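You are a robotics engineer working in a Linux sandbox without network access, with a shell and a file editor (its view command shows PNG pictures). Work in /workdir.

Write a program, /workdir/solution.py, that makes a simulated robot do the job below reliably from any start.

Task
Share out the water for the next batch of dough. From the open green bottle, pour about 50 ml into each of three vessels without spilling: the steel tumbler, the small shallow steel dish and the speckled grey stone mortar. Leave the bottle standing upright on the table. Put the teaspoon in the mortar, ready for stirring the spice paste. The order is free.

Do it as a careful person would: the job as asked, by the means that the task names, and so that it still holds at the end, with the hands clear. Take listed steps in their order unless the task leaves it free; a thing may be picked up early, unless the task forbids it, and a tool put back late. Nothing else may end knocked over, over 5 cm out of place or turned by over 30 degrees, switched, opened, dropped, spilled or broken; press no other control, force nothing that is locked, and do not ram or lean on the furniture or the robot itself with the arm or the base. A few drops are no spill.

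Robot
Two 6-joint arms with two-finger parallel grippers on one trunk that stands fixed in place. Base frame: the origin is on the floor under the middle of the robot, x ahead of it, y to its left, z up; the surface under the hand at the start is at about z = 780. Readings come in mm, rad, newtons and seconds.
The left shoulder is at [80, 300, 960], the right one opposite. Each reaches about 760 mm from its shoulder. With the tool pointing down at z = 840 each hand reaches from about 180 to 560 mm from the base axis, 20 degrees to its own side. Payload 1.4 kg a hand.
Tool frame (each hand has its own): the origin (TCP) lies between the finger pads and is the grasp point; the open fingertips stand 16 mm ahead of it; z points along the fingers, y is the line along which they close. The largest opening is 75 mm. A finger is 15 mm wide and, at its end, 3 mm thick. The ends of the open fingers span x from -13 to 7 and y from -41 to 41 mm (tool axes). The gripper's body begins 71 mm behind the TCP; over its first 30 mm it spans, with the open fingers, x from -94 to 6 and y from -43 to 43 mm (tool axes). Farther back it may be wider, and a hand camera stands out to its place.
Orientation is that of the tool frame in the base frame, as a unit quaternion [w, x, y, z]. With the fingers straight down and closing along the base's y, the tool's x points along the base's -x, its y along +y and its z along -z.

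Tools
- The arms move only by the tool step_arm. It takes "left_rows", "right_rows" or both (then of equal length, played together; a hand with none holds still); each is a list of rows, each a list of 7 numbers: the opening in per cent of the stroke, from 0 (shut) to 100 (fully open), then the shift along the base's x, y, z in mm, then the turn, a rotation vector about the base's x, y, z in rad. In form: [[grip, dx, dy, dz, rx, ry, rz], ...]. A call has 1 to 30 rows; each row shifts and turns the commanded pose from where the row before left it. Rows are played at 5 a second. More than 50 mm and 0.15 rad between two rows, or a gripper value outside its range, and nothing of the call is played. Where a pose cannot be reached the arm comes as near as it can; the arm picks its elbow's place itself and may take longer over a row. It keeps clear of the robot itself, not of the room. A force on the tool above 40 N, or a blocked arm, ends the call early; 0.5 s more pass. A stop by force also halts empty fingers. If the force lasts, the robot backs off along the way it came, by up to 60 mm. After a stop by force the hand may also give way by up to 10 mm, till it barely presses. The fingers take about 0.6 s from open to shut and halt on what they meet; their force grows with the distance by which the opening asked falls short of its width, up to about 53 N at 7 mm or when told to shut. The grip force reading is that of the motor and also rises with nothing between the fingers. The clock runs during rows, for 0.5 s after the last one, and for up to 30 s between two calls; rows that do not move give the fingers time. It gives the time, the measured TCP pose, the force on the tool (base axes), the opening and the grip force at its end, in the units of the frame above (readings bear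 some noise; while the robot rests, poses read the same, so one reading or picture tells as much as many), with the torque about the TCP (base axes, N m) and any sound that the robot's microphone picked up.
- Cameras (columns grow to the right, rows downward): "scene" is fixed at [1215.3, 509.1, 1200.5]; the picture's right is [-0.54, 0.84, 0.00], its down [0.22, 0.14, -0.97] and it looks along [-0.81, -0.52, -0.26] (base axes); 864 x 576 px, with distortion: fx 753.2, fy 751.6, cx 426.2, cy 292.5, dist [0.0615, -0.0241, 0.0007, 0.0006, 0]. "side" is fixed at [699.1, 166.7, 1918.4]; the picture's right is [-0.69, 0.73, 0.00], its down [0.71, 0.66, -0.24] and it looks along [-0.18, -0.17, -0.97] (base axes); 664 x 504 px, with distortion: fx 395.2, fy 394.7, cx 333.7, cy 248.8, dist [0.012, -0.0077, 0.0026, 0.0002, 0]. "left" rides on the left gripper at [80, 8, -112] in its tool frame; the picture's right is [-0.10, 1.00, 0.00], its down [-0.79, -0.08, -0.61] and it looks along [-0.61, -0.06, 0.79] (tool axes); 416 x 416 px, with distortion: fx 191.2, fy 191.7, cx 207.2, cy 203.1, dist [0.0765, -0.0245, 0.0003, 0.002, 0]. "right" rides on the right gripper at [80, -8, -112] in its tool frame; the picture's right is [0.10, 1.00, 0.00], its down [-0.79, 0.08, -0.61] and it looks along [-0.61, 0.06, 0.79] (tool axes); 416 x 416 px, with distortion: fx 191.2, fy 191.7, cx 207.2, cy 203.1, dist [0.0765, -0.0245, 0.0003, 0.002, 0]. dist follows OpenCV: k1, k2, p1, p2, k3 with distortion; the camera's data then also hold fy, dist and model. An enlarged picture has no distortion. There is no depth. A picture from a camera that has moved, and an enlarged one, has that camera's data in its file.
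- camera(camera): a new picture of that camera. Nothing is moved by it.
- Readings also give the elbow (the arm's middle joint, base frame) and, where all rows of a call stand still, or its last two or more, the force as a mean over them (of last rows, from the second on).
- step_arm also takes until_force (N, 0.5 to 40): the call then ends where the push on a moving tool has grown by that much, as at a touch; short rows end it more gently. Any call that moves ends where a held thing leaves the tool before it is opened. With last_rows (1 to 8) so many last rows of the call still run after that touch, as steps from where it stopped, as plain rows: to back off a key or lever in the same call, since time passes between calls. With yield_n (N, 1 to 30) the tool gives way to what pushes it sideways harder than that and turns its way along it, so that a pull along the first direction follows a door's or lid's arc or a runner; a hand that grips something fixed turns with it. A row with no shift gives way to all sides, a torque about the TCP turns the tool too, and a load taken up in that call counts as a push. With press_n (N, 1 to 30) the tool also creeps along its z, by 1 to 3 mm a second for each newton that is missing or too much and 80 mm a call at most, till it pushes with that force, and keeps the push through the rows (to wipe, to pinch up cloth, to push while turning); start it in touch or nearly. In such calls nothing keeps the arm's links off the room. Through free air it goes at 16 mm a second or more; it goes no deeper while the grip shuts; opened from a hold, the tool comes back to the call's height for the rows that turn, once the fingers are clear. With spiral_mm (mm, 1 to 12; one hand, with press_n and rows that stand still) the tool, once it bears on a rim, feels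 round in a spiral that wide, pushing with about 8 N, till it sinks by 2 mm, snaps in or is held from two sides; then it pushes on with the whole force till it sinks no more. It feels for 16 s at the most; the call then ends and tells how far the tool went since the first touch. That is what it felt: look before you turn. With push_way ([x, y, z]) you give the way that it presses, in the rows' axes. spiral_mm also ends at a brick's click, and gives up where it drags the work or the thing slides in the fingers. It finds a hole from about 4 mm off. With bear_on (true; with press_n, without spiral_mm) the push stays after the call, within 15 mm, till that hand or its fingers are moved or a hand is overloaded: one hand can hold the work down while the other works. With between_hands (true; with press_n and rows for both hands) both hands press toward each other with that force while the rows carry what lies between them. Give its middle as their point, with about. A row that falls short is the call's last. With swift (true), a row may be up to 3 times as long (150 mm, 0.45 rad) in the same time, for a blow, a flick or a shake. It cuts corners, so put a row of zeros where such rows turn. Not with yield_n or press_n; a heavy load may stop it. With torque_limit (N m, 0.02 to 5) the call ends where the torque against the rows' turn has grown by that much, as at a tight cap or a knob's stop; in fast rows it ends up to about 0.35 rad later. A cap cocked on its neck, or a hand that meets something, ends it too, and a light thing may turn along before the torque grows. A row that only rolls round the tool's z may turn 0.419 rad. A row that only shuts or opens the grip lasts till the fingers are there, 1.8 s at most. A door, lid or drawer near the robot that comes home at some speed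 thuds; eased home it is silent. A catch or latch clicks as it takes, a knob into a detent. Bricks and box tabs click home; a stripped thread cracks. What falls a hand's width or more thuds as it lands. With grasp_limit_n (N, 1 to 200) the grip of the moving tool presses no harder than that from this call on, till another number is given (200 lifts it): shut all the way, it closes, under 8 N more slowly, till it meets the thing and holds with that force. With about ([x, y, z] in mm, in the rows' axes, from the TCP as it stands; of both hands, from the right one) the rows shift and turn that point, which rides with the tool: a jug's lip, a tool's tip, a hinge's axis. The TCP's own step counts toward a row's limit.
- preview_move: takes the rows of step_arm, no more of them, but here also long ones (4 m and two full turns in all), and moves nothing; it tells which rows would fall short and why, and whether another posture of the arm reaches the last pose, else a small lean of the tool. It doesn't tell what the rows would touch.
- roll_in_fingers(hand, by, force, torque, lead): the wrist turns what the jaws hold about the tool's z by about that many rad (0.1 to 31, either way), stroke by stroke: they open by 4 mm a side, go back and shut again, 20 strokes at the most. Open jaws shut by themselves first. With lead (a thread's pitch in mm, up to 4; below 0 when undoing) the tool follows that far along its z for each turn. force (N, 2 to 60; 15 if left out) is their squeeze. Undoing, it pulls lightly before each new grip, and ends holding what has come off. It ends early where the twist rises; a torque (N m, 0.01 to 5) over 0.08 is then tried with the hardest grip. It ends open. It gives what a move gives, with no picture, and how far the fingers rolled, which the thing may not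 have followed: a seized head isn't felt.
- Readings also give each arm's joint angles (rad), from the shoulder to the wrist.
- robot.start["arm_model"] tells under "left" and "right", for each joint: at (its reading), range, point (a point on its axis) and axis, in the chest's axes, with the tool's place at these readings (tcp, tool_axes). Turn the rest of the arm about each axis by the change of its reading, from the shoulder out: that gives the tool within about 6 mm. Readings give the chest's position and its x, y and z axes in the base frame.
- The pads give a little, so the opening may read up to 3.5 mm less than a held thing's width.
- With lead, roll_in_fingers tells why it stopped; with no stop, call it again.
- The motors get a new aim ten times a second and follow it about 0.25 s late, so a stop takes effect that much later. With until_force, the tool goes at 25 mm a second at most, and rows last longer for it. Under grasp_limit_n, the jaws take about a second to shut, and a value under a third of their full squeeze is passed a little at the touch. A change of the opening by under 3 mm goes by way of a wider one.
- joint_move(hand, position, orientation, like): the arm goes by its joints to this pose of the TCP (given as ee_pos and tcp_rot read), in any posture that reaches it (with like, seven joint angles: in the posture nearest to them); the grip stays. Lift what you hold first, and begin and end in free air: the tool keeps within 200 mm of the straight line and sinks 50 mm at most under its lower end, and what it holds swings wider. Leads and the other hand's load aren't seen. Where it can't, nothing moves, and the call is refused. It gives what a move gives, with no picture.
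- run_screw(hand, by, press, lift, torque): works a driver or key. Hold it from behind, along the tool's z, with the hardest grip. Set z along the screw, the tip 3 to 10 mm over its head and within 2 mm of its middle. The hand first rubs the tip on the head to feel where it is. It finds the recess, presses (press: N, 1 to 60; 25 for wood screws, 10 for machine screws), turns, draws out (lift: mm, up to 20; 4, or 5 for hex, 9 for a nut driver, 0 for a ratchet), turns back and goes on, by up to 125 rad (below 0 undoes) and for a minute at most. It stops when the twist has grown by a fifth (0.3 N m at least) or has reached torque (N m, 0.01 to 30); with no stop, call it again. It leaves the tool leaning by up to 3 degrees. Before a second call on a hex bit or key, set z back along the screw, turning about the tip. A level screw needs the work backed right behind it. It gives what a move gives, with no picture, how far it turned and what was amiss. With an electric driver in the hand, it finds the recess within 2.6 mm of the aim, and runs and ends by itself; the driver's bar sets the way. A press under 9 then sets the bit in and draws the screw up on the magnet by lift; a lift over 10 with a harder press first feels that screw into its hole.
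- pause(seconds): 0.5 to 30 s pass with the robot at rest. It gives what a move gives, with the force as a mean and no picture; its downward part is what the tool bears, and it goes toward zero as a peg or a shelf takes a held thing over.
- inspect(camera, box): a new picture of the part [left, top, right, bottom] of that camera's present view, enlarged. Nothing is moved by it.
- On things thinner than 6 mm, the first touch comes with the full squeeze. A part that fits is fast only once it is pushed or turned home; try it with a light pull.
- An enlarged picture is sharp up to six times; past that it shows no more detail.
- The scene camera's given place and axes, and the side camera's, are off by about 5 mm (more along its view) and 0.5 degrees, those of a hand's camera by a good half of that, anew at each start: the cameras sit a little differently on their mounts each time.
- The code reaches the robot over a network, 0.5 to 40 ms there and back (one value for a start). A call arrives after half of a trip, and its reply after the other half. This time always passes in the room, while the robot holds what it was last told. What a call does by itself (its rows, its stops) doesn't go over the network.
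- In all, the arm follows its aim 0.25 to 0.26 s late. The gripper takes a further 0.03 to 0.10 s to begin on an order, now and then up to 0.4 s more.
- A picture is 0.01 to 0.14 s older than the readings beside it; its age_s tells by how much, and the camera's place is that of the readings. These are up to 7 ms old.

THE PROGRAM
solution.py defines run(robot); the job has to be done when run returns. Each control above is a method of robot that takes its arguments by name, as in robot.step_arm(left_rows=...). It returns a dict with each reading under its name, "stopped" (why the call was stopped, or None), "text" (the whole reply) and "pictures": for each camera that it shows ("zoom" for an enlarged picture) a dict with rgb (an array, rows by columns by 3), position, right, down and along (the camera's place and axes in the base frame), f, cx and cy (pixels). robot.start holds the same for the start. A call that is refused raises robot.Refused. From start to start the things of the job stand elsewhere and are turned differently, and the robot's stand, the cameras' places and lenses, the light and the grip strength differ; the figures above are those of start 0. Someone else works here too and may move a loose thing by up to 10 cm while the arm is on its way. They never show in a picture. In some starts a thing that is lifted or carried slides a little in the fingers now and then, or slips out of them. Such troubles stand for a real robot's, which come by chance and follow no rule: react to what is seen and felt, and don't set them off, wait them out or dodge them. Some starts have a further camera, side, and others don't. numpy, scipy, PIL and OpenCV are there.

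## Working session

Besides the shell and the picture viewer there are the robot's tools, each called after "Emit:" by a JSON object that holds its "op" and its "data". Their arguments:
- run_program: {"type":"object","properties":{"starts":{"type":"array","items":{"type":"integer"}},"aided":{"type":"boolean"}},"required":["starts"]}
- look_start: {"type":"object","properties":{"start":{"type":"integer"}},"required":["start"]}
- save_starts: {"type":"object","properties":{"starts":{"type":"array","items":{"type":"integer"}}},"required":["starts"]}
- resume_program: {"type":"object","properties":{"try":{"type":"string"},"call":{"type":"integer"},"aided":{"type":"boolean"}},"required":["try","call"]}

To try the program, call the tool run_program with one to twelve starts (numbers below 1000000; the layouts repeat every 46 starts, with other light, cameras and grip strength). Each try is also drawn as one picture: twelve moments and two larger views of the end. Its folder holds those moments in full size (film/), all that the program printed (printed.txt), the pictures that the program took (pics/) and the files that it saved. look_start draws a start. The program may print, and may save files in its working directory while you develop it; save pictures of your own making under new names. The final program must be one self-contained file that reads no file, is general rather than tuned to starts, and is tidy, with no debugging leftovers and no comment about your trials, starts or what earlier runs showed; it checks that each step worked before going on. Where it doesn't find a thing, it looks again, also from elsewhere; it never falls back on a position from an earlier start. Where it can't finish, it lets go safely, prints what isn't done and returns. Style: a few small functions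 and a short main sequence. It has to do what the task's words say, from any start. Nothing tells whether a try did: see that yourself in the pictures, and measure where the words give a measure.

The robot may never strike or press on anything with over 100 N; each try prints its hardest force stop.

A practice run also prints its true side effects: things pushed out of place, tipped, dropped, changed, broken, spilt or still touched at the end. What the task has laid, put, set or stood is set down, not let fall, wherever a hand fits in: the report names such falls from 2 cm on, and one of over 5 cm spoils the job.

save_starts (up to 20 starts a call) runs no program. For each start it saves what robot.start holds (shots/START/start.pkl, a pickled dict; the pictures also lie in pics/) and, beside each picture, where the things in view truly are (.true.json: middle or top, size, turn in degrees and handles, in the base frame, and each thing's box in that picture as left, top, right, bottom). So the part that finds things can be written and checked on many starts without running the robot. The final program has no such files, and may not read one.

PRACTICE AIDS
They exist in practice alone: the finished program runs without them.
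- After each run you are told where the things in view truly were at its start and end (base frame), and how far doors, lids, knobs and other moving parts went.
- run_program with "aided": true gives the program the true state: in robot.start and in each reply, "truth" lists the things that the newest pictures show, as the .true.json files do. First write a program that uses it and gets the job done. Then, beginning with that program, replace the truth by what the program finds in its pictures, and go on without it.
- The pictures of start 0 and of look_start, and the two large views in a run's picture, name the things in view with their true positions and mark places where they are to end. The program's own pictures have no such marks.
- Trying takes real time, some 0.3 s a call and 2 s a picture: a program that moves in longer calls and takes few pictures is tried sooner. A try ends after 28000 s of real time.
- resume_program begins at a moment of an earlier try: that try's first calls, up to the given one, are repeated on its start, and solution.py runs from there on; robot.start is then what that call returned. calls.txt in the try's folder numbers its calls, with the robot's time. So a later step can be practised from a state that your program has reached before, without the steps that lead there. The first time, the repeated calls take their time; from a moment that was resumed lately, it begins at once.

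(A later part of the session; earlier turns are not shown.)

```bash
cd /workdir; cat src/g_spoon.py
```

```text
# ---------------------------------------------------------------- the teaspoon

PINCH, TIGHT = 30.0, 7.0


def spoon_grips():
    """Tool poses in the spoon's frame, with the fingertips on the table beside the handle: as they reach it, as they
    hold it (a spoon met at an angle swings into line when the fingers shut), and how awkward each is."""
    along, facing, lean, skew = combinations((-90, -55), (0, 180), (-46, -38, -28, -15, 0, 14, 26), (0, -30, 30))
    finger = turn("y", 180 + lean) @ shift(-3, 0, -15.5)
    return (shift(along) @ turn("z", facing + skew) @ finger, shift(along) @ turn("z", facing) @ finger,
            0.06 * np.abs(lean - 10) + 0.25 * np.abs(skew))


REACHES, HOLDS, AWKWARD = spoon_grips()


def pick_eases(arm, tools, blocks):
    """The ease of coming down to each tool pose; the fingertips are meant to touch the table."""
    blocks, tools = {**blocks, "table": block(GRID_X > -1e3, TABLE - 22)}, tools[..., None, :, :]
    return np.minimum(arm.ease(shift(z=np.array([50, 80])) @ tools, blocks), arm.ease(tools, blocks, opening=PINCH))


def way_to_rest(tools):
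    return np.stack([shift(z=95) @ tools, tools, shift(z=25) @ tools @ shift(z=-35)], -3)


def best_rests(kitchen, arm, holds):
    """For each hold, the best way to lean the spoon into the mortar: its ease, and the spoon's pose in the mortar's frame."""
    heading, slope, roll = combinations(np.arange(0, 360, 15), (44, 52, 62, 75), np.arange(-120, 121, 30))
    rests = turn("z", heading) @ shift(np.interp(slope, (44, 62), (18, 0)), 0, 26) @ turn("y", slope) @ turn("x", roll) @ shift(-23, 0, -9)
    tools = kitchen.things["mortar"].pose @ rests @ holds[:, None]
    eases = arm.ease(way_to_rest(tools), kitchen.blocks("spoon"), opening=PINCH)
    best = (np.minimum(eases, 14) - 0.12 * np.abs(slope - 50) - 0.05 * np.abs(roll) - 0.5 * kitchen.risk(tools[..., :3, 3])).argmax(1)
    return eases[range(len(best)), best], rests[best]


def best_pick(kitchen, limits):
    """The best arm and grip for the spoon where it lies, given a further limit on the ease of each: (ease, arm, grip)."""
    tools = kitchen.things["spoon"].pose @ REACHES
    eases = np.minimum([pick_eases(arm, tools, kitchen.blocks("spoon")) for arm in kitchen.arms], limits)
    arm, grip = np.unravel_index((np.minimum(eases, 14) - AWKWARD + 20 * (eases >= TIGHT)).argmax(), eases.shape)
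    return eases[arm, grip], kitchen.arms[arm], grip


def touch_table(arm, tool):
    """Come down on a pose at which the fingertips touch the table, and rest there lightly."""
    arm.move(shift(z=14) @ tool, speed=90)
    arm.settle(2.5)
    arm.move(shift(z=5) @ tool, speed=30)
    push, lag = arm.push, max(arm.tool[2, 3] - tool[2, 3] - 7, 0)
    for depth in range(1, 23, 3):
        arm.move(shift(z=-depth) @ tool, speed=30)
        if arm.tool[2, 3] > tool[2, 3] - depth + lag + 6 or abs(arm.push - push) > 14:
            break
    if abs(arm.push - push) > 10:
        arm.move(shift(z=3 - depth) @ tool, speed=30)


def lift_spoon(kitchen, arm, grip):
    spoon = kitchen.things["spoon"]
    kitchen.park(arm.other)
    kitchen.go_to(arm, shift(z=80) @ spoon.pose @ REACHES[grip])
    for up in (80, 55):
        arm.move(shift(z=up) @ spoon.pose @ REACHES[grip])
        arm.settle()
        if kitchen.examine(arm, "spoon") > 25:
            raise Trouble("the spoon has been moved")
    arm.jaws(PINCH / 0.75)
    touch_table(arm, spoon.pose @ REACHES[grip])
    arm.jaws(0, grasp_limit_n=35)
    arm.spoon, arm.hold = inv(HOLDS[grip]), HOLDS[grip]
    kitchen.lift(arm, 85, "spoon")
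    if not 1 < arm.opening < 14:
        arm.spoon = None
        raise Trouble("the spoon is not in the fingers")
    kitchen.standing.remove("spoon")


def free_beds(kitchen, arm, hold):
    """Poses in which an arm can lay the spoon on the bare cloth, nearest to its last place first, and their eases."""
    blocks, spots = kitchen.blocks("spoon"), kitchen.free_spots(36, 12, "spoon")[0]
    spots = spots[np.argsort(norm(spots - kitchen.things["spoon"].pose[:3, 3], axis=1) + 30 * kitchen.risk(spots))]
    poses = (shift(*spots.T)[:, None] @ YAWS[::2] @ shift(47)).reshape(-1, 4, 4)
    beside = {**blocks, "table": block(~kitchen.bare | (kitchen.inland < 30), TABLE)}
    eases = np.minimum(pick_eases(arm, poses @ hold, blocks), clearance(beside, place_balls(poses, SPOON_BALLS)))
    if not (eases > ENOUGH).any():
        raise Trouble("no free spot for the spoon")
    return poses[eases > ENOUGH][:1500], eases[eases > ENOUGH][:1500]


def lay_spoon(kitchen, arm, pose=None):
    """Lay the spoon on the table as it was taken up, on the nearest free spot if no pose is given."""
    pose = free_beds(kitchen, arm, arm.hold)[0][0] if pose is None else pose
    tool = pose @ arm.hold
    kitchen.park(arm.other)
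    kitchen.go_to(arm, shift(z=80) @ tool)
    touch_table(arm, tool)
    arm.relax()
    arm.spoon, kitchen.things["spoon"].pose = None, pose
    kitchen.standing.add("spoon")
    arm.jaws(PINCH / 0.75)
    arm.move(shift(z=80) @ tool, speed=90)
    arm.jaws(100)


def lay_spoon_handy(kitchen, limits):
    """Move the spoon to a free spot, turned so that it can go from there into the mortar."""
    room, arm, grip = best_pick(kitchen, ROOMY)
    if room < 3:
        raise Trouble("no hand can get at the spoon")
    poses, eases = free_beds(kitchen, arm, HOLDS[grip])
    onward = np.max([np.minimum(pick_eases(taker, poses[:, None] @ REACHES[limit > TIGHT], kitchen.blocks("spoon")),
                                (limit - AWKWARD)[limit > TIGHT]).max(1, initial=0) for taker, limit in zip(kitchen.arms, limits)], 0)
    if onward.max() < 3:
        raise Trouble("no handy spot for the spoon")
    lift_spoon(kitchen, arm, grip)
    lay_spoon(kitchen, arm, poses[np.minimum(np.minimum(eases, onward), 15).argmax()])


def take_spoon(kitchen):
    limits = [best_rests(kitchen, arm, HOLDS)[0] for arm in kitchen.arms]
    if best_pick(kitchen, limits)[0] < TIGHT:
        lay_spoon_handy(kitchen, limits)
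    room, arm, grip = best_pick(kitchen, limits)
    if room < 0:
        raise Trouble("no way to get the spoon into the mortar")
    lift_spoon(kitchen, arm, grip)
    return arm


def spoon_in_mortar(kitchen):
    """Whether two views show the spoon's handle leaning on the mortar's rim. If need be, a hand looks down on it
    from several sides."""
    mortar, spoon = kitchen.things["mortar"], kitchen.things["spoon"]
    heading, rim, skew, slope = combinations(range(0, 360, 3), (44, 48, 52), range(-30, 31, 6), range(40, 65, 4))
    leans = turn("z", heading) @ shift(-rim, 0, 88) @ turn("z", skew) @ turn("y", slope) @ shift(63, 0, -7)
    views = kitchen.pictures(kitchen.arms, place(mortar.pose, mortar.core), 90)
    for side in (None, *RING[::3]):
        if side is not None:
            views += [view for view in kitchen.look_down(place(mortar.pose, mortar.core).mean(0), 80, 90 * side) if view.arm]
        adjust(kitchen.errors, kitchen.find_again("mortar", views) or kitchen.lose("mortar"))
        if len(views) > 1 and np.sort([spoon.trace(view, mortar.pose @ leans, -45) for view in views], 0)[-2].max() > 0.3:
            return True
    return False


def examine_spoon(kitchen, arm):
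    """Find how the spoon now sits in the fingers: it may have slid, or have rolled onto its edge as they shut.
    Returns by how much it has shifted."""
    def score(grips):
        return sum(spoon.trace(view, arm.tool @ grips) for view in views)

    spoon, held, handle = kitchen.things["spoon"], arm.spoon, shift(-80, 0, 5) @ turn("y", -8)
    views = kitchen.picture(arm) + kitchen.pictures([arm.other], place(arm.tool @ held, spoon.points), 50)
    rolls = (0, -90, 90) if arm.opening < 5 else [0]
    arm.spoon = max((best_slide(held @ handle @ turn("x", roll) @ inv(handle), score) for roll in rolls), key=score)
    return step_sizes(steps_between(np.array([held, arm.spoon])))[0]


def lower_spoon(kitchen, arm):
    """Line the held spoon up over the mortar by the pictures, lower it in and let go."""
    mortar = kitchen.things["mortar"]
    (room,), (rest,) = best_rests(kitchen, arm, inv(arm.spoon)[None])
    if room < 0:
        lay_spoon(kitchen, arm)
        raise Trouble("the spoon has to be taken afresh")
    kitchen.watch_vessel(arm, way_to_rest(mortar.pose @ rest @ inv(arm.spoon)), "mortar")
    arm.settle()
    if kitchen.examine(arm.other, "mortar") > 20:
        raise Trouble("the mortar has been moved")
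    shifted = examine_spoon(kitchen, arm)
    above, down, away = way = way_to_rest(mortar.pose @ rest @ inv(arm.spoon))
    if shifted > 45 or arm.ease(way[None], kitchen.blocks(), opening=PINCH)[0] < -4:
        raise Trouble("the spoon has shifted in the fingers")
    arm.move(above, shift(z=25) @ down, speed=90)
    arm.settle(3)
    for depth in (2, 8, 14):
        arm.move(shift(z=-depth) @ down, speed=40)
        if arm.tool[2, 3] < down[2, 3] + 3:
            break
    arm.relax()
    arm.spoon = None
    arm.jaws(PINCH / 0.75)
    arm.move(away, above, speed=90)
    arm.jaws(100)
    kitchen.fixtures["spoon's handle"] = block(disc(*mortar.pose[:2, 3], 90), TABLE + 125)


def put_spoon(kitchen):
    kitchen.need("mortar")
    arm = next((arm for arm in kitchen.arms if arm.spoon is not None), None)
    if arm or kitchen.seek_spoon():
        lower_spoon(kitchen, arm or take_spoon(kitchen))
    if not spoon_in_mortar(kitchen):
        raise Trouble("the spoon is not to be seen in the mortar")


# ---------------------------------------------------------------- the job

def rise(arm):
    """Take the hand up from its starting place, to where nothing on the table reaches."""
    up = shift(z=95) @ arm.tool
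    arm.move(up, shift(*up[:2, 3], 1095) @ turn("y", 140))


def find_things(kitchen):
    kitchen.need("bottle", *VESSELS)
    if not kitchen.seek_spoon():
        raise Trouble("cannot find the spoon")


def back_off(kitchen, arm):
    """After trouble: note a load that has slipped, let go of a bottle that is at the table already, and bring an
    empty hand that is close to anything up into free air."""
    arm.wait(0.5)
    if arm.slipped:
        height = np.interp(arm.opening, (20, 33, 43, 62), (254, 240, 223, 203))
        arm.bottle, arm.span = arm.bottle @ shift(z=inv(arm.bottle)[2, 3] - height), arm.opening
    if arm.bottle is not None:
        arm.restate(arm.joints + arm.bias)
        foot = (arm.tool @ arm.bottle)[2, 3] - TABLE
        if foot < 25 or arm.opening < 20:
            arm.move(shift(z=-np.clip(foot + 5, 0, 30)) @ arm.tool, speed=35)
            let_go_bottle(kitchen, arm)
    if arm.opening < 1:
        arm.spoon = None
    if not arm.loaded:
        arm.jaws(100 if arm.tool[2, 3] > TABLE + 40 else PINCH / 0.75)
        if clearance(kitchen.blocks(), place_balls(arm.tool, [(0, 0, 0, 110)])) < 0:
            back = arm.tool @ shift(z=-60)
            arm.move(back, shift(z=70) @ back, speed=90)
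        arm.jaws(100)


def leave_bottle(kitchen):
    for arm in kitchen.arms:
        if arm.bottle is not None:
            stand_bottle(kitchen, arm)
    kitchen.need("bottle")


def clear_hands(kitchen):
    for arm in kitchen.arms:
        if arm.spoon is not None:
            lay_spoon(kitchen, arm)
        kitchen.park(arm)


def attempt(kitchen, name, step, *details):
    for tries in range(10):
        try:
            for arm in kitchen.arms if tries else ():
                back_off(kitchen, arm)
            if tries in (4, 7):
                kitchen.survey(set())
            step(kitchen, *details)
            kitchen.done.add(name)
            return
        except (Trouble, kitchen.robot.Refused) as trouble:
            print(f"{name}: {trouble}")
    print(f"Not done: {name}")


def run(robot):
    kitchen = Kitchen(robot)
    for arm in kitchen.arms:
        rise(arm)
    attempt(kitchen, "look round", find_things)
    for name in VESSELS:
        attempt(kitchen, name, pour, name)
    attempt(kitchen, "bottle", leave_bottle)
    attempt(kitchen, "spoon", put_spoon)
    attempt(kitchen, "clear hands", clear_hands)
```

```bash
cd /workdir; cat src/a_geom.py src/b_room.py src/c_arm.py
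```

```text
"""Pour 50 ml from the green bottle into tumbler, dish and mortar, then put the teaspoon in the mortar.

Lengths are in mm, angles in degrees, volumes in ml. A pose is a 4 x 4 matrix in the base frame; most
functions take whole arrays of poses, so that many candidates are judged at once.
"""
from copy import copy
from functools import partial

import cv2
import numpy as np
from numpy.linalg import inv, norm
from scipy import ndimage
from scipy.spatial import cKDTree
from scipy.spatial.transform import Rotation

TABLE = 780.0
RANDOM = np.random.default_rng(0)


class Trouble(Exception):
    """A step did not work as planned."""


# ---------------------------------------------------------------- geometry

def shift(x=0.0, y=0.0, z=0.0):
    vector = np.stack(np.broadcast_arrays(x, y, z), -1)
    pose = np.tile(np.eye(4), vector.shape[:-1] + (1, 1))
    pose[..., :3, 3] = vector
    return pose


def turn(axis, angle):
    i, j = {"x": (1, 2), "y": (2, 0), "z": (0, 1)}[axis]
    angle = np.radians(angle)
    pose = np.tile(np.eye(4), np.shape(angle) + (1, 1))
    pose[..., i, i] = pose[..., j, j] = np.cos(angle)
    pose[..., j, i], pose[..., i, j] = np.sin(angle), -np.sin(angle)
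    return pose


def nudge(step):
    """The pose made of a shift and a rotation vector."""
    pose = shift(*step[:3])
    pose[:3, :3] = Rotation.from_rotvec(step[3:], degrees=True).as_matrix()
    return pose


def place(pose, points):
    return np.asarray(points, float) @ np.swapaxes(pose[..., :3, :3], -1, -2) + pose[..., None, :3, 3]


def tilt(pose):
    return np.degrees(np.arccos(np.clip(pose[..., 2, 2], -1, 1)))


def bearing(y, x):
    return np.degrees(np.arctan2(y, x))


def unit(vector):
    return vector / np.maximum(norm(vector, axis=-1, keepdims=True), 1e-9)


def blend(corners, along):
    """Points on the broken line through corners (..., count, size); along counts its legs."""
    legs = np.clip(np.subtract.outer(along, np.arange(corners.shape[-2] - 1)), 0, 1)
    return corners[..., :1, :] + legs @ np.diff(corners, axis=-2)


def steps_between(poses):
    """Shifts and rotation vectors (rad) from each pose to the next."""
    turns = Rotation.from_matrix(poses[1:, :3, :3] @ np.swapaxes(poses[:-1, :3, :3], 1, 2))
    return np.hstack([np.diff(poses[:, :3, 3], axis=0), turns.as_rotvec()])


def step_sizes(steps):
    return np.maximum(norm(steps[:, :3], axis=1), 300 * norm(steps[:, 3:], axis=1))


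def combinations(*axes):
    return [grid.ravel() for grid in np.meshgrid(*axes, indexing="ij")]


# ---------------------------------------------------------------- the robot's build

UPPER_ARM, FOREARM, WRIST, TOOL = 264.0, 252.3, 74.0, shift(44.1, 0, 166.4)
CHEST = shift(60, 0, 960)
JOINT_RANGE = np.array([[-110, 110], [-65, 118], [8, 161], [-74, 101.7], [-88, 88], [-118, 118]])
ARM_BALLS = {0: [(0, 0, 190, 50), (0, 0, 264, 52)],
             1: [(0, 0, z, 44) for z in (60, 125, 190, 250)],
             2: [(0, 0, 35, 45), (0, 0, 74, 45), (-66, 0, 72, 42)]}
HAND_BALLS = [(-44, 0, -140, 38), (-44, 0, -100, 36), (88, 0, -122, 19), (45, 0, -122, 12)] + [
    (x, y, -64, 24) for x in (-18, -72) for y in (-20, 20)]
FINGER_BALLS = np.array([(-12, 16, -48, 22), (-50, 10, -46, 18), (-83, 8, -48, 14), (-16, 6, -14, 19), (-1, 2, 7, 9)])


def link_poses(seat, joints):
    """Poses of upper arm, forearm, wrist and tool for an arm that sits at this pose."""
    swing, shoulder, elbow, pitch, yaw, roll = np.moveaxis(joints, -1, 0)
    upper = seat @ turn("z", swing) @ shift(20) @ turn("y", shoulder)
    fore = upper @ shift(z=UPPER_ARM) @ turn("y", elbow)
    wrist = fore @ shift(z=FOREARM) @ turn("y", pitch)
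    return upper, fore, wrist, wrist @ shift(z=WRIST) @ turn("x", yaw) @ turn("z", roll) @ TOOL


def solve_joints(seat, tool):
    """Inverse kinematics; a pose out of reach gives a negative elbow angle."""
    hand = inv(seat) @ tool @ inv(TOOL)
    swing = bearing(hand[..., 1, 3], hand[..., 0, 3])
    hand = turn("z", -swing) @ hand
    pitch = (bearing(hand[..., 0, 2], hand[..., 2, 2]) + 60) % 360 - 60
    out = hand[..., 0, 3] - 20 - WRIST * np.sin(np.radians(pitch))
    up = hand[..., 2, 3] - WRIST * np.cos(np.radians(pitch))
    cosine = (out ** 2 + up ** 2 - UPPER_ARM ** 2 - FOREARM ** 2) / (2 * UPPER_ARM * FOREARM)
    elbow = np.arccos(np.clip(cosine, -1, 1)) - np.maximum(cosine - 1, 0)
    shoulder = bearing(out, up) - bearing(FOREARM * np.sin(elbow), UPPER_ARM + FOREARM * np.cos(elbow))
    yaw = -np.degrees(np.arcsin(np.clip(hand[..., 1, 2], -1, 1)))
    elbow = np.degrees(elbow)
    return np.stack([swing, shoulder, elbow, pitch - shoulder - elbow, yaw, bearing(hand[..., 1, 0], hand[..., 1, 1])], -1)


def joint_margin(joints):
    return np.minimum(joints - JOINT_RANGE[:, 0], JOINT_RANGE[:, 1] - joints).min(-1)


def place_balls(pose, balls):
    balls = np.array(balls, float).reshape(-1, 4)
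    centres = place(pose, balls[:, :3])
    return np.concatenate([centres, np.broadcast_to(balls[:, 3:], centres.shape[:-1] + (1,))], -1)


class Errors:
    """How far the robot's own figures are off, six numbers to a part, as learnt from the pictures so far.
    spread is a root of their covariance; it never shrinks to nothing, since they change with the posture."""

    DOUBTS = {"chest": (10, 6, 2, 0.3, 0.7, 0.2), "scene": (4, 4, 6, 0.4, 0.4, 0.4)}
    for side in ("left", "right"):
        DOUBTS.update({side + " seat": (1, 1, 1, 0.1, 0.1, 0.1), side + " joints": (0.2, 0.3, 0.3, 2.5, 2, 2),
                       side + " camera": (1.2, 1.2, 1.2, 0.3, 0.3, 0.3)})

    def __init__(self):
        self.spread = np.diag(np.ravel(list(self.DOUBTS.values())))
        self.values = np.zeros(len(self.spread))

    def __getitem__(self, part):
        return self.values.reshape(-1, 6)[list(self.DOUBTS).index(part)]

    def narrow(self, share):
        drift = [np.multiply(doubt, 0.1 if "joints" in part else 0.03) for part, doubt in self.DOUBTS.items()]
        self.spread = np.linalg.cholesky(self.spread @ share @ self.spread.T + np.diag(np.ravel(drift) ** 2))

# ---------------------------------------------------------------- free space

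CELL = 4.0
GRID_X, GRID_Y = np.meshgrid(np.arange(-200, 1000, CELL), np.arange(-800, 800, CELL), indexing="ij")
ROOMY = 40.0


def cell_of(x, y):
    return (np.clip(np.rint((x - GRID_X[0, 0]) / CELL), 0, GRID_X.shape[0] - 1).astype(int),
            np.clip(np.rint((y - GRID_Y[0, 0]) / CELL), 0, GRID_X.shape[1] - 1).astype(int))


def block(footprint, top):
    """An obstacle: the distance from its footprint on the grid, and the height of its top."""
    return ndimage.distance_transform_edt(~footprint) * CELL if footprint.any() else GRID_X * 0 + 1e3, top


def disc(x, y, radius):
    return np.hypot(GRID_X - x, GRID_Y - y) <= radius


def fixed_blocks():
    return {"table": block(GRID_X > -1e3, TABLE),
            "trunk": block((np.abs(GRID_X - 60) < 122) & (np.abs(GRID_Y) < 425), 852),
            "pole": block(disc(-25, 0, 34), 2000),
            "shoulders": block(disc(70, 300, 50) | disc(70, -300, 50), 1000)}


def clearance(blocks, balls):
    """The least gap between each set of balls and the obstacles."""
    cell = cell_of(balls[..., 0], balls[..., 1])
    gaps = [np.hypot(distance[cell], np.maximum(balls[..., 2] - top, 0)) for distance, top in blocks.values()]
    return (np.min(gaps, 0) - balls[..., 3]).min(-1)


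def gap_between(balls, others):
    others = others.reshape(-1, 4)
    distance, nearest = cKDTree(others[:, :3]).query(balls[..., :3])
    return (distance - others[nearest, 3] - balls[..., 3]).min(-1)


def without(blocks, *names):
    return {name: value for name, value in blocks.items() if name not in names}


# ---------------------------------------------------------------- moving an arm

BOTTLE_BALLS = [(0, 0, z, 38) for z in range(28, 200, 33)] + [(0, 0, 214, 28), (0, 0, 244, 19)]
SPOON_BALLS = [(5, 0, 7, 20), (-40, 0, 7, 12), (-75, 0, 5, 8), (-110, 0, 3, 8)]
SAG = np.array([2, 3, 3, 6, 4, 4])


def camera_pose(picture):
    pose = np.eye(4)
    pose[:3] = np.transpose([picture[key] for key in ("right", "down", "along", "position")])
    return pose


class Arm:
    """One arm. Joint angles are as the motors read them, poses as they truly are; bias makes up for the sag of
    the soft joints. bottle and spoon are the poses of these in the tool frame while they are held; span is the
    opening at which the fingers took the bottle, and hold is the tool's pose on the spoon as they took that."""

    def __init__(self, robot, name, errors):
        self.robot, self.name, self.errors, self.side = robot, name, errors, 1 if name == "left" else -1
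        self.reading, self.grip, self.other = robot.start, 100, None
        self.bottle, self.span, self.spoon, self.hold = None, 0, None, None
        self.drawn_seat, self.bias = CHEST @ shift(y=300 * self.side), np.zeros(6)
        self.command = self.goal = self.joints
        self.mount = inv(self.tool) @ camera_pose(robot.start["pictures"][name])

    @property
    def joints(self):
        w, x, y, z = self.reading[self.name + "_tcp_rot"]
        pose = shift(*self.reading[self.name + "_ee_pos"])
        pose[:3, :3] = Rotation.from_quat([x, y, z, w]).as_matrix()
        return solve_joints(self.drawn_seat, pose)

    @property
    def seat(self):
        return CHEST @ nudge(self.errors["chest"]) @ shift(y=300 * self.side) @ nudge(self.errors[self.name + " seat"])

    @property
    def tool(self):
        return self.tools(self.joints)

    @property
    def opening(self):
        return self.reading[self.name + "_opening"]

    @property
    def push(self):
        return self.reading[self.name + "_force"][2]

    @property
    def loaded(self):
        return self.bottle is not None or self.spoon is not None

    @property
    def slipped(self):
        return self.bottle is not None and self.opening < self.span - 8

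    def links(self, joints):
        return link_poses(self.seat, joints + self.errors[self.name + " joints"])

    def tools(self, joints):
        return self.links(joints)[3]

    def camera(self, joints):
        return self.tools(joints) @ self.mount @ nudge(self.errors[self.name + " camera"])

    def joints_for(self, tools):
        return solve_joints(self.seat, tools) - self.errors[self.name + " joints"]

    def mirrored(self, joints):
        """The joint position that matches one given for the right arm."""
        return np.array(joints, float) * [-self.side, 1, 1, 1, -self.side, -self.side]

    def balls(self, joints, load=(), opening=75.0):
        """Balls (x, y, z, radius) that cover the arm, its hand and a load given in the tool frame."""
        links, finger = self.links(joints), FINGER_BALLS + [0, opening / 2, 0, 0]
        parts = [place_balls(links[k], balls) for k, balls in ARM_BALLS.items()]
        return np.concatenate(parts + [place_balls(links[3], [*HAND_BALLS, *finger, *finger * [1, -1, 1, 1], *load])], -2)

    def loaded_balls(self, joints):
        return self.balls(joints, [ball for pose, balls in ((self.bottle, BOTTLE_BALLS), (self.spoon, SPOON_BALLS))
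                                   if pose is not None for ball in place_balls(pose, balls)])

    def ease(self, tools, blocks, load=(), opening=75.0):
        """How freely each path of tool poses (..., steps, 4, 4) can be followed: its least clearance,
        with a degree of room in the joints counted as 3 mm."""
        joints = self.joints_for(tools)
        result = np.minimum(3 * joint_margin(joints).min(-1), ROOMY)
        reached = result > 0
        if reached.any():
            gaps = clearance(blocks, self.balls(joints[reached], load, opening)).min(-1)
            result[reached] = np.minimum(result[reached], gaps)
        return result

    def note(self, reply):
        """Take in a reply. A stop resets the commands of both arms to where these are."""
        self.reading = self.other.reading = reply
        if reply["stopped"]:
            for arm in (self, self.other):
                arm.command = arm.goal = arm.joints
            raise Trouble(f"the {self.name} arm was stopped ({reply['stopped']})")
        if self.slipped:
            raise Trouble("the bottle has slipped")

    def play(self, steps, **options):
        rows = [[self.grip, *step] for step in np.asarray(steps, float).tolist()]
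        self.note(self.robot.step_arm(**{self.name + "_rows": rows}, **options))

    def restate(self, command):
        """Give a nearby command outright; an arm that sags under a load does not show which one a stop has left."""
        pose = link_poses(self.drawn_seat, np.clip(command, *JOINT_RANGE.T))[3]
        reply = self.robot.joint_move(hand=self.name, position=pose[:3, 3].tolist(), like=self.reading[self.name + "_joint angles"],
                                      orientation=np.roll(Rotation.from_matrix(pose[:3, :3]).as_quat(), 1).tolist())
        self.command, self.goal = np.clip(command, *JOINT_RANGE.T), command - self.bias
        self.note(reply)

    def wait(self, seconds):
        self.reading = self.other.reading = self.robot.pause(seconds=seconds)

    def jaws(self, grip, **options):
        self.grip = grip
        self.play(np.zeros((3, 6)), **options)

    def follow(self, path, speed=150):
        """Go through joint positions at an even speed (mm a second). An arm that sags under the bottle may be taken
        for blocked in free air, so it then goes on, a few times at most."""
        def steps_along(commands):
            return steps_between(link_poses(self.drawn_seat, commands)[3])

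        corners = np.vstack([self.command, np.clip(path + self.bias, *JOINT_RANGE.T)])
        along = np.linspace(0, len(path), 300)
        way = np.cumsum([0, *step_sizes(steps_along(blend(corners, along))) + 1e-6])
        ahead, stalls = blend(corners, np.interp(np.linspace(0, way[-1], int(5 * way[-1] / speed) + 2), way, along)), 0
        while len(ahead) > 1:
            part = ahead[:31]
            self.command, self.goal = part[-1], part[-1] - self.bias
            try:
                self.play(steps_along(part))
                ahead = ahead[30:]
            except Trouble as trouble:
                stalls += 1
                if self.bottle is None or "blocked" not in str(trouble) or stalls > 3:
                    raise
                ahead = ahead[1 + norm(part[1:] - self.joints - self.bias, axis=1).argmin():]
                self.restate(ahead[0])
        self.goal = path[-1]

    def move(self, *tools, speed=150):
        """Take the tool along straight lines through the given poses."""
        poses = np.array([self.tools(self.goal), *tools])
        parts = np.linspace(0, 1, 7)[1:]
        path = [shift(*start[:3, 3]) @ nudge(part * np.r_[step[:3], np.degrees(step[3:])]) @ shift(*-start[:3, 3]) @ start
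                for start, step in zip(poses, steps_between(poses)) for part in parts]
        self.follow(self.joints_for(np.array(path)), speed)

    def settle(self, within=4.0):
        """Correct the bias till the readings agree with the goal."""
        for _ in range(4):
            if step_sizes(steps_between(np.array([self.tool, self.tools(self.goal)])))[0] < within:
                return
            self.bias = np.clip(self.bias + 0.8 * (self.goal - self.joints), -SAG, SAG)
            self.follow(self.goal[None], 80)

    def relax(self):
        """Stay in place and stop bearing or pressing."""
        self.bias = np.zeros(6)
        self.follow(self.joints[None], 60)

    def room(self, joints, blocks, others):
        balls = self.loaded_balls(joints)
        room = np.minimum(clearance(blocks, balls), gap_between(balls, others))
        if self.bottle is not None:
            room = np.minimum(room, 4 * (84 - tilt(self.tools(joints) @ self.bottle)))
        return room

    def travel(self, goal, blocks, others, risk):
        """Go to a joint position by a short way that keeps off the obstacles and spills nothing. risk tells how
        much worse it is to carry something at some points than at others."""
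        best = blend(np.array([self.goal, goal]), np.linspace(0, 1, 4))
        for spread in (0, 30, 30, 15, 8):
            ways = np.tile(best, (150 if spread else 1, 1, 1))
            ways[1:, 1:3] += spread * RANDOM.normal(size=(len(ways) - 1, 2, 6)) * RANDOM.random((len(ways) - 1, 1, 1))
            ways[1:, 1:3] = np.clip(ways[1:, 1:3], JOINT_RANGE[:, 0] + 3, JOINT_RANGE[:, 1] - 3)
            paths = blend(ways, np.linspace(0, 3, 40))
            rooms = self.room(paths, blocks, others)
            strides = norm(np.diff(paths, axis=1) * [2, 2, 1.5, 1, 1, 0.7], axis=-1)
            tolls = 1 + (np.maximum(55 - rooms, 0) / 10) ** 2 + self.loaded * risk(self.tools(paths)[..., :3, 3])
            index = (strides * tolls[:, 1:]).sum(-1).argmin()
            best, room = ways[index], rooms[index]
            if room.min() > 50 and not self.loaded:
                break
        if room.min() < min(15, room[0], max(room[-1], 0)) - 5:
            raise Trouble(f"no free way for the {self.name} arm")
        self.follow(best[1:], 195 if self.bottle is None else 160)
```

```bash
cd /workdir; cat src/e_know.py
```

```text
# ---------------------------------------------------------------- what the robot knows of its workplace

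PARK = (-35, -25, 75, 70, 0, 0)
LOOKOUTS = np.array([(-10, -25, 68, 97, 0, 0), (15, -40, 82, 96, -10, 0), (50, -23, 69, 96, -5, -108), (-20, -18, 70, 96, 5, -95)])
PATCHES = np.array([(x, y, TABLE) for x in (340, 580) for y in (-350, -120, 120, 350)])
SURE = 0.55


def table_spots(step):
    """Points of the table's plane within the arms' reach."""
    x, y = combinations(np.arange(200, 900, step), np.arange(-640, 641, step))
    return np.c_[x, y, np.full(len(x), TABLE)][np.hypot(x - 60, np.abs(y) - 300) < 830]


def sight_line(eye, target):
    """Balls along each line of sight, ending short of the target."""
    points = blend(np.stack(np.broadcast_arrays(eye, target - 15 * unit(target - eye)), -2), np.linspace(0.1, 1, 16))
    return np.concatenate([points, np.zeros(points.shape[:-1] + (1,))], -1)


def best_slide(grip, score):
    """The pose in the tool frame that scores best, of those that a thing can slide to between the flat pads."""
    best = np.zeros(3)
    for spread in (0.3, 1, 1, 0.5, 0.2, 0.1):
        slides = np.vstack([best, best + spread * RANDOM.normal(size=(250, 3)) * [14, 7, 7]])
        grips = shift(slides[:, 0], 0, slides[:, 1]) @ turn("y", slides[:, 2]) @ grip
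        index = (score(grips) - 0.004 * norm(slides, axis=1)).argmax()
        best = slides[index]
    return grips[index]


class Kitchen:
    def __init__(self, robot):
        pictures = robot.start["pictures"]
        self.robot, self.errors, self.things = robot, Errors(), make_things()
        self.arms = Arm(robot, "right", self.errors), Arm(robot, "left", self.errors)
        self.arms[0].other, self.arms[1].other = self.arms[::-1]
        self.lenses = {name: (picture["f"], np.array([picture["cx"], picture["cy"]]), np.array(picture["rgb"].shape[1::-1]))
                       for name, picture in pictures.items()}
        self.tints = {name: cloth_tint(picture["rgb"]) for name, picture in pictures.items()}
        self.bare, self.open, self.inland = None, None, GRID_X * 0
        self.fixtures = {**fixed_blocks(), "unknown": block(GRID_X > 200, 1040)}
        self.standing, self.done, self.before, self.leads = set(), set(), {}, {}
        self.water, self.likely_water = None, (200, 30)

    def scene(self):
        return camera_pose(self.robot.start["pictures"]["scene"]) @ nudge(self.errors["scene"])

    def blocks(self, *leave_out):
        return without({**self.fixtures, **{name: self.things[name].block() for name in self.standing}}, *leave_out)

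    def free_spots(self, step, radius, *leave_out):
        """Spots of bare cloth with room for something round, and how much room is to spare."""
        spots, blocks = table_spots(step), {**self.blocks(*leave_out), "table": block(~self.bare, TABLE)}
        spare = clearance(blocks, place_balls(shift(*spots.T), [(0, 0, 0, radius)]))
        usable = (spare > 20) & (np.abs(spots[:, 1]) < 480)
        return spots[usable], spare[usable]

    def risk(self, points):
        """How bad a fall from each point would be: worse from high up, and near or beyond the table's edge."""
        edge = self.inland[cell_of(points[..., 0], points[..., 1])]
        return np.maximum(points[..., 2] - TABLE, 0) / 40 + np.maximum(130 - edge, 0) / 15

    def go(self, arm, joints):
        other = arm.other
        if np.abs(joints - arm.goal).max() > 3:
            arm.travel(joints, self.blocks(), other.loaded_balls(other.joints), self.risk)

    def go_to(self, arm, tool):
        self.go(arm, arm.joints_for(tool))

    def lift(self, arm, height, *leave_out):
        """Raise what the hand has just taken, and bring it in from the table's edge as far as the cloth is free."""
        start, parts = shift(z=30) @ arm.tool, np.linspace(0.2, 1, 5)
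        x, y = combinations(range(-90, 91, 30), range(-90, 91, 30))
        level = shift(np.outer(x, parts), np.outer(y, parts)) @ start
        rising = shift(z=(height - 30) * parts) @ level
        room = np.minimum(clearance(self.blocks("table", *leave_out), arm.loaded_balls(arm.joints_for(level))),
                          3 * joint_margin(arm.joints_for(rising)))
        tolls = (np.maximum(40 - room, 0) / 8) ** 2 + self.risk(rising[..., :3, 3])
        arm.move(start, rising[(tolls.mean(1) + 0.005 * np.hypot(x, y)).argmin(), -1], speed=100)

    def park(self, arm):
        self.go(arm, arm.mirrored(PARK))

    def go_both(self, arm, joints, other_joints):
        """Move both arms, one after the other, in an order that keeps them apart; given the choice, this arm last."""
        other = arm.other
        way, other_way = (each.loaded_balls(np.linspace(each.goal, goal, 9)) for each, goal in ((arm, joints), (other, other_joints)))
        first, last = (min(gap_between(way, other_way[k]).min(), gap_between(other_way, way[-1 - k]).min()) for k in (0, -1))
        if max(first, last) < 15:
            self.park(other)
        elif last > min(first, 60):
            self.go(other, other_joints)
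        self.go(arm, joints)
        self.go(other, other_joints)

    def picture(self, arm, middle=None, radius=None, detail=1.3):
        """A view from an arm's camera or the scene camera: all it sees, or a ball of the room, enlarged.
        The list is empty if the ball is out of sight."""
        name, anchor = (arm.name, partial(arm.camera, arm.joints)) if arm else ("scene", self.scene)
        f, centre, size = self.lenses[name]
        box, depth = [0, 0, *size], 500
        if middle is not None:
            x, y, depth = place(inv(anchor()), [middle])[0]
            depth = max(depth, 60)
            pixel, half = centre + f * np.array([x, y]) / depth, f * radius / depth
            box = np.r_[np.clip(pixel - half, 0, size), np.clip(pixel + half, 0, size)]
            if (box[2:] - box[:2]).min() < half / 2:
                return []
        picture = self.robot.inspect(camera=name, box=[int(edge) for edge in box])["pictures"]["zoom"]
        view = View(picture, self.tints[name], max(1, detail * picture["f"] / depth) if middle is not None else 1 if arm else 1.3, anchor, arm)
        for each in self.arms:
            if each is not arm or arm.bottle is None:
                view.hide(each.balls(each.joints, opening=each.opening) + [0, 0, 0, 4 * (each is arm)])
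        return [view]

    def look_round(self, jitter):
        views = []
        for arm in self.arms:
            if arm.loaded:
                continue
            self.park(arm.other)
            own = []
            for joints in LOOKOUTS + jitter * RANDOM.normal(size=LOOKOUTS.shape) * [2, 0.3, 0, 0, 1, 2]:
                self.go(arm, arm.mirrored(np.clip(joints, JOINT_RANGE[:, 0] + 3, JOINT_RANGE[:, 1] - 3)))
                own += self.picture(arm)
            if self.bare is None:
                arm.mount = find_mount(own, arm.mount)
            views += own
        self.park(self.arms[1])
        return views + self.picture(None)

    def need(self, *names):
        """Make sure that the places of these vessels are known."""
        if not self.standing >= set(names):
            self.survey(set(names))
        if not self.standing >= set(names):
            raise Trouble("cannot find the " + " and the ".join(set(names) - self.standing))

    def survey(self, needed):
        """Find the vessels, the robot's errors, and whatever else is on the table."""
        vessels = ["tumbler", "dish", "mortar"] + ["bottle"] * all(arm.bottle is None for arm in self.arms)
        views, spots, spread = [], table_spots(6), self.errors.spread
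        for jitter in (0, 8, 8):
            views = [view for view in views if view.arm] + self.look_round(jitter)
            for slack in (4, 1.5):
                for view in views:
                    view.pose = view.anchor()
                sightings = {name: locate(views, self.things[name], spots, slack) for name in vessels}
                found = [name for name in vessels if self.things[name].votes > SURE]
                self.errors.spread = spread
                if found:
                    adjust(self.errors, [sighting for name in found for sighting in sightings[name]])
            self.standing = self.standing & {"spoon"} | set(found)
            if self.standing >= needed:
                break
        table, self.bare, clutter = map_table(views, [self.things[name] for name in self.standing])
        low, _, tall, *_ = (distance == 0 for distance, _ in clutter.values())
        bulky = ndimage.binary_dilation(tall | ndimage.binary_opening(low, iterations=6), iterations=5)
        self.open = ndimage.binary_dilation(table, iterations=3) & ~ndimage.binary_fill_holes(bulky)
        self.inland = block(~table, TABLE)[0] - block(table, TABLE)[0]
        self.fixtures = {**fixed_blocks(), **clutter}

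    def look_down(self, point, radius, aside=0):
        """Views of a level patch, with the nearer hand's camera over it."""
        idle, marks = self.arms[int(point[1] < 0)], point + radius * RING
        self.watch(idle, idle.tools(idle.mirrored(PARK))[None], marks, point + aside + [0, 0, 240 + radius])
        return self.pictures([idle.other], marks, 60)

    def seek_spoon(self):
        """Look at one patch of the open cloth after another, and then closely at whatever may be the spoon, till a match
        leaves no doubt; else take the best that a hand's camera bears out. Returns whether there was any."""
        self.standing.discard("spoon")
        spoon, spots, (votes, best) = self.things["spoon"], table_spots(6), (SURE, None)
        spots = spots[self.open[cell_of(spots[:, 0], spots[:, 1])]]
        for patch in PATCHES if spoon.pose is None else [spoon.pose[:3, 3], *PATCHES]:
            views = self.look_down(patch, 160)
            if locate(views, spoon, spots, 2):
                views += self.look_down(place(spoon.pose, spoon.points).mean(0), 70)
                sightings = locate(views, spoon, spots, 2)
                if spoon.votes > votes and any(view.arm for view, *_ in sightings):
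                    votes, best = spoon.votes, (spoon.pose, sightings)
            if votes > 2 * SURE:
                break
        if best:
            spoon.pose, sightings = best
            adjust(self.errors, sightings)
            self.standing.add("spoon")
            self.fixtures = {name: block((distance == 0) & (spoon.block()[0] > 20), top) if "clutter" in name else (distance, top)
                             for name, (distance, top) in self.fixtures.items() if "spoon" not in name}
        return best is not None

    def watch(self, arm, tools, marks, wish, *leave_out):
        """Bring an arm to the first of the tool poses that it is to work through, and the other arm's camera to
        near a wished place, where it is out of the way and sees most of the marks, a little above its own fingers."""
        watcher, work, target = arm.other, arm.joints_for(tools), marks.mean(0)
        eyes = wish + 200 * RANDOM.normal(size=(5000, 3)) * RANDOM.random((5000, 1))
        x, y, z = (target - eyes).T
        aims = turn("z", bearing(y, x)) @ turn("y", bearing(np.hypot(x, y), z)) @ turn("z", RANDOM.uniform(-180, 180, len(x)))
        joints = watcher.joints_for(shift(*eyes.T) @ aims @ turn("y", 11) @ shift(*-watcher.mount[:3, 3]))
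        reached = joint_margin(joints) > 4
        if not reached.any():
            raise Trouble(f"the {watcher.name} camera cannot be aimed")
        eyes, joints, lines = eyes[reached], joints[reached], sight_line(eyes[reached, None], marks)
        room = watcher.room(joints, self.blocks(), arm.loaded_balls(work))
        hidden = np.minimum(clearance(self.blocks("table", *leave_out), lines), gap_between(lines, arm.loaded_balls(work[-3:]))) < 1
        in_view = gap_between(watcher.balls(joints), sight_line(self.scene()[:3, 3], target)) < 50
        cost = norm(eyes - wish, axis=1) + 15 * np.maximum(60 - room, 0) + 600 * hidden.mean(1) + 120 * in_view
        self.go_both(arm, work[0], joints[(cost + 0.3 * np.abs(joints - watcher.goal).sum(1)).argmin()])

    def outlook(self, arm, name):
        """Marks round a vessel's rim and foot, and a place for the other arm's camera while this arm works there."""
        vessel = self.things[name]
        marks = vessel.radius * np.vstack([RING + [0, 0, vessel.height / vessel.radius], 0.7 * RING[::2]])
        return place(vessel.pose, marks), np.array([470, -arm.side * max(300 - arm.side * vessel.pose[1, 3], 130), 1120])

    def watch_vessel(self, arm, tools, name):
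        self.watch(arm, tools, *self.outlook(arm, name), name)

    def blindness(self, arm, name, balls):
        """How much of a vessel these balls hide from the scene camera and the watching one, most if from both."""
        marks, eye = self.outlook(arm, name)
        hidden = (gap_between(sight_line(np.array([self.scene()[:3, 3], eye])[:, None], marks), balls) < 1).mean(1)
        return hidden.mean() + hidden.min()

    def pictures(self, arms, points, margin, detail=1.3):
        """Enlarged views of these points, from the scene camera and from the arms' cameras."""
        middle = (points.min(0) + points.max(0)) / 2
        radius = norm(points - middle, axis=1).max() + margin
        return [view for arm in (None, *arms) for view in self.picture(arm, middle, radius, detail)]

    def find_again(self, name, views):
        """Sightings of a thing near where it last stood; none if the views leave doubt."""
        thing, spots = self.things[name], table_spots(6)
        before = thing.pose
        close = place(before, np.c_[tuple(combinations(range(-12, 13, 2), range(-12, 13, 2), [0]))])
        sightings = locate(views, thing, np.vstack([close, spots[norm(spots - before[:3, 3], axis=1) < 140]]), 1.5)
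        if thing.votes < SURE / 4:
            thing.pose = before
            return []
        return sightings

    def lose(self, name):
        """Give up a thing's place, and keep wide of it till it has been found again."""
        thing = self.things[name]
        self.standing.discard(name)
        self.fixtures[name + " somewhere"] = block(disc(*thing.pose[:2, 3], thing.radius + 100), TABLE + thing.height)
        raise Trouble(f"the {name} is not where it was")

    def examine(self, arm, name):
        """Look at a standing thing with an arm's camera, and bring both into agreement. Returns how far off it stood."""
        thing = self.things[name]
        before = thing.pose
        adjust(self.errors, self.find_again(name, self.pictures([arm], place(before, thing.core), 140)) or self.lose(name))
        return norm((thing.pose - before)[:3, 3])

    def examine_grip(self, arm, vessel=None, learn=False):
        """Find how the bottle now sits in the fingers, and where a vessel under it stands."""
        def score(grips):
            return sum((1 + 2 * (view.arm is arm)) * bottle.likeness(view, arm.tool @ grips) for view in views)

        bottle = self.things["bottle"]
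        points = place(arm.tool @ arm.bottle, bottle.core)
        if vessel:
            points = np.vstack([points, place(self.things[vessel].pose, self.things[vessel].core)])
        views = self.picture(arm) + self.pictures([arm.other], points, 70 if vessel else 90)
        grip = max((best_slide(arm.bottle @ shift(z=-drop), score) for drop in (0, 45, 90)),
                   key=lambda grip: score(grip) - 0.004 * abs((inv(grip) - inv(arm.bottle))[2, 3]))
        held = copy(bottle)
        held.pose, held.anchor, held.doubt = arm.tool @ grip, lambda: arm.tool, (8, 0, 4, 0, 5, 0)
        sightings = [(view, held, held.pose) for view in views if bottle.likeness(view, held.pose) > 0.1]
        if score(grip) < (1 if len(sightings) > 1 else 1.4):
            raise Trouble("the bottle is not to be seen in the hand")
        if vessel:
            sightings += self.find_again(vessel, views[1:]) or self.lose(vessel)
        adjust(self.errors, sightings, learn)
        arm.bottle = inv(arm.tool) @ held.pose
```

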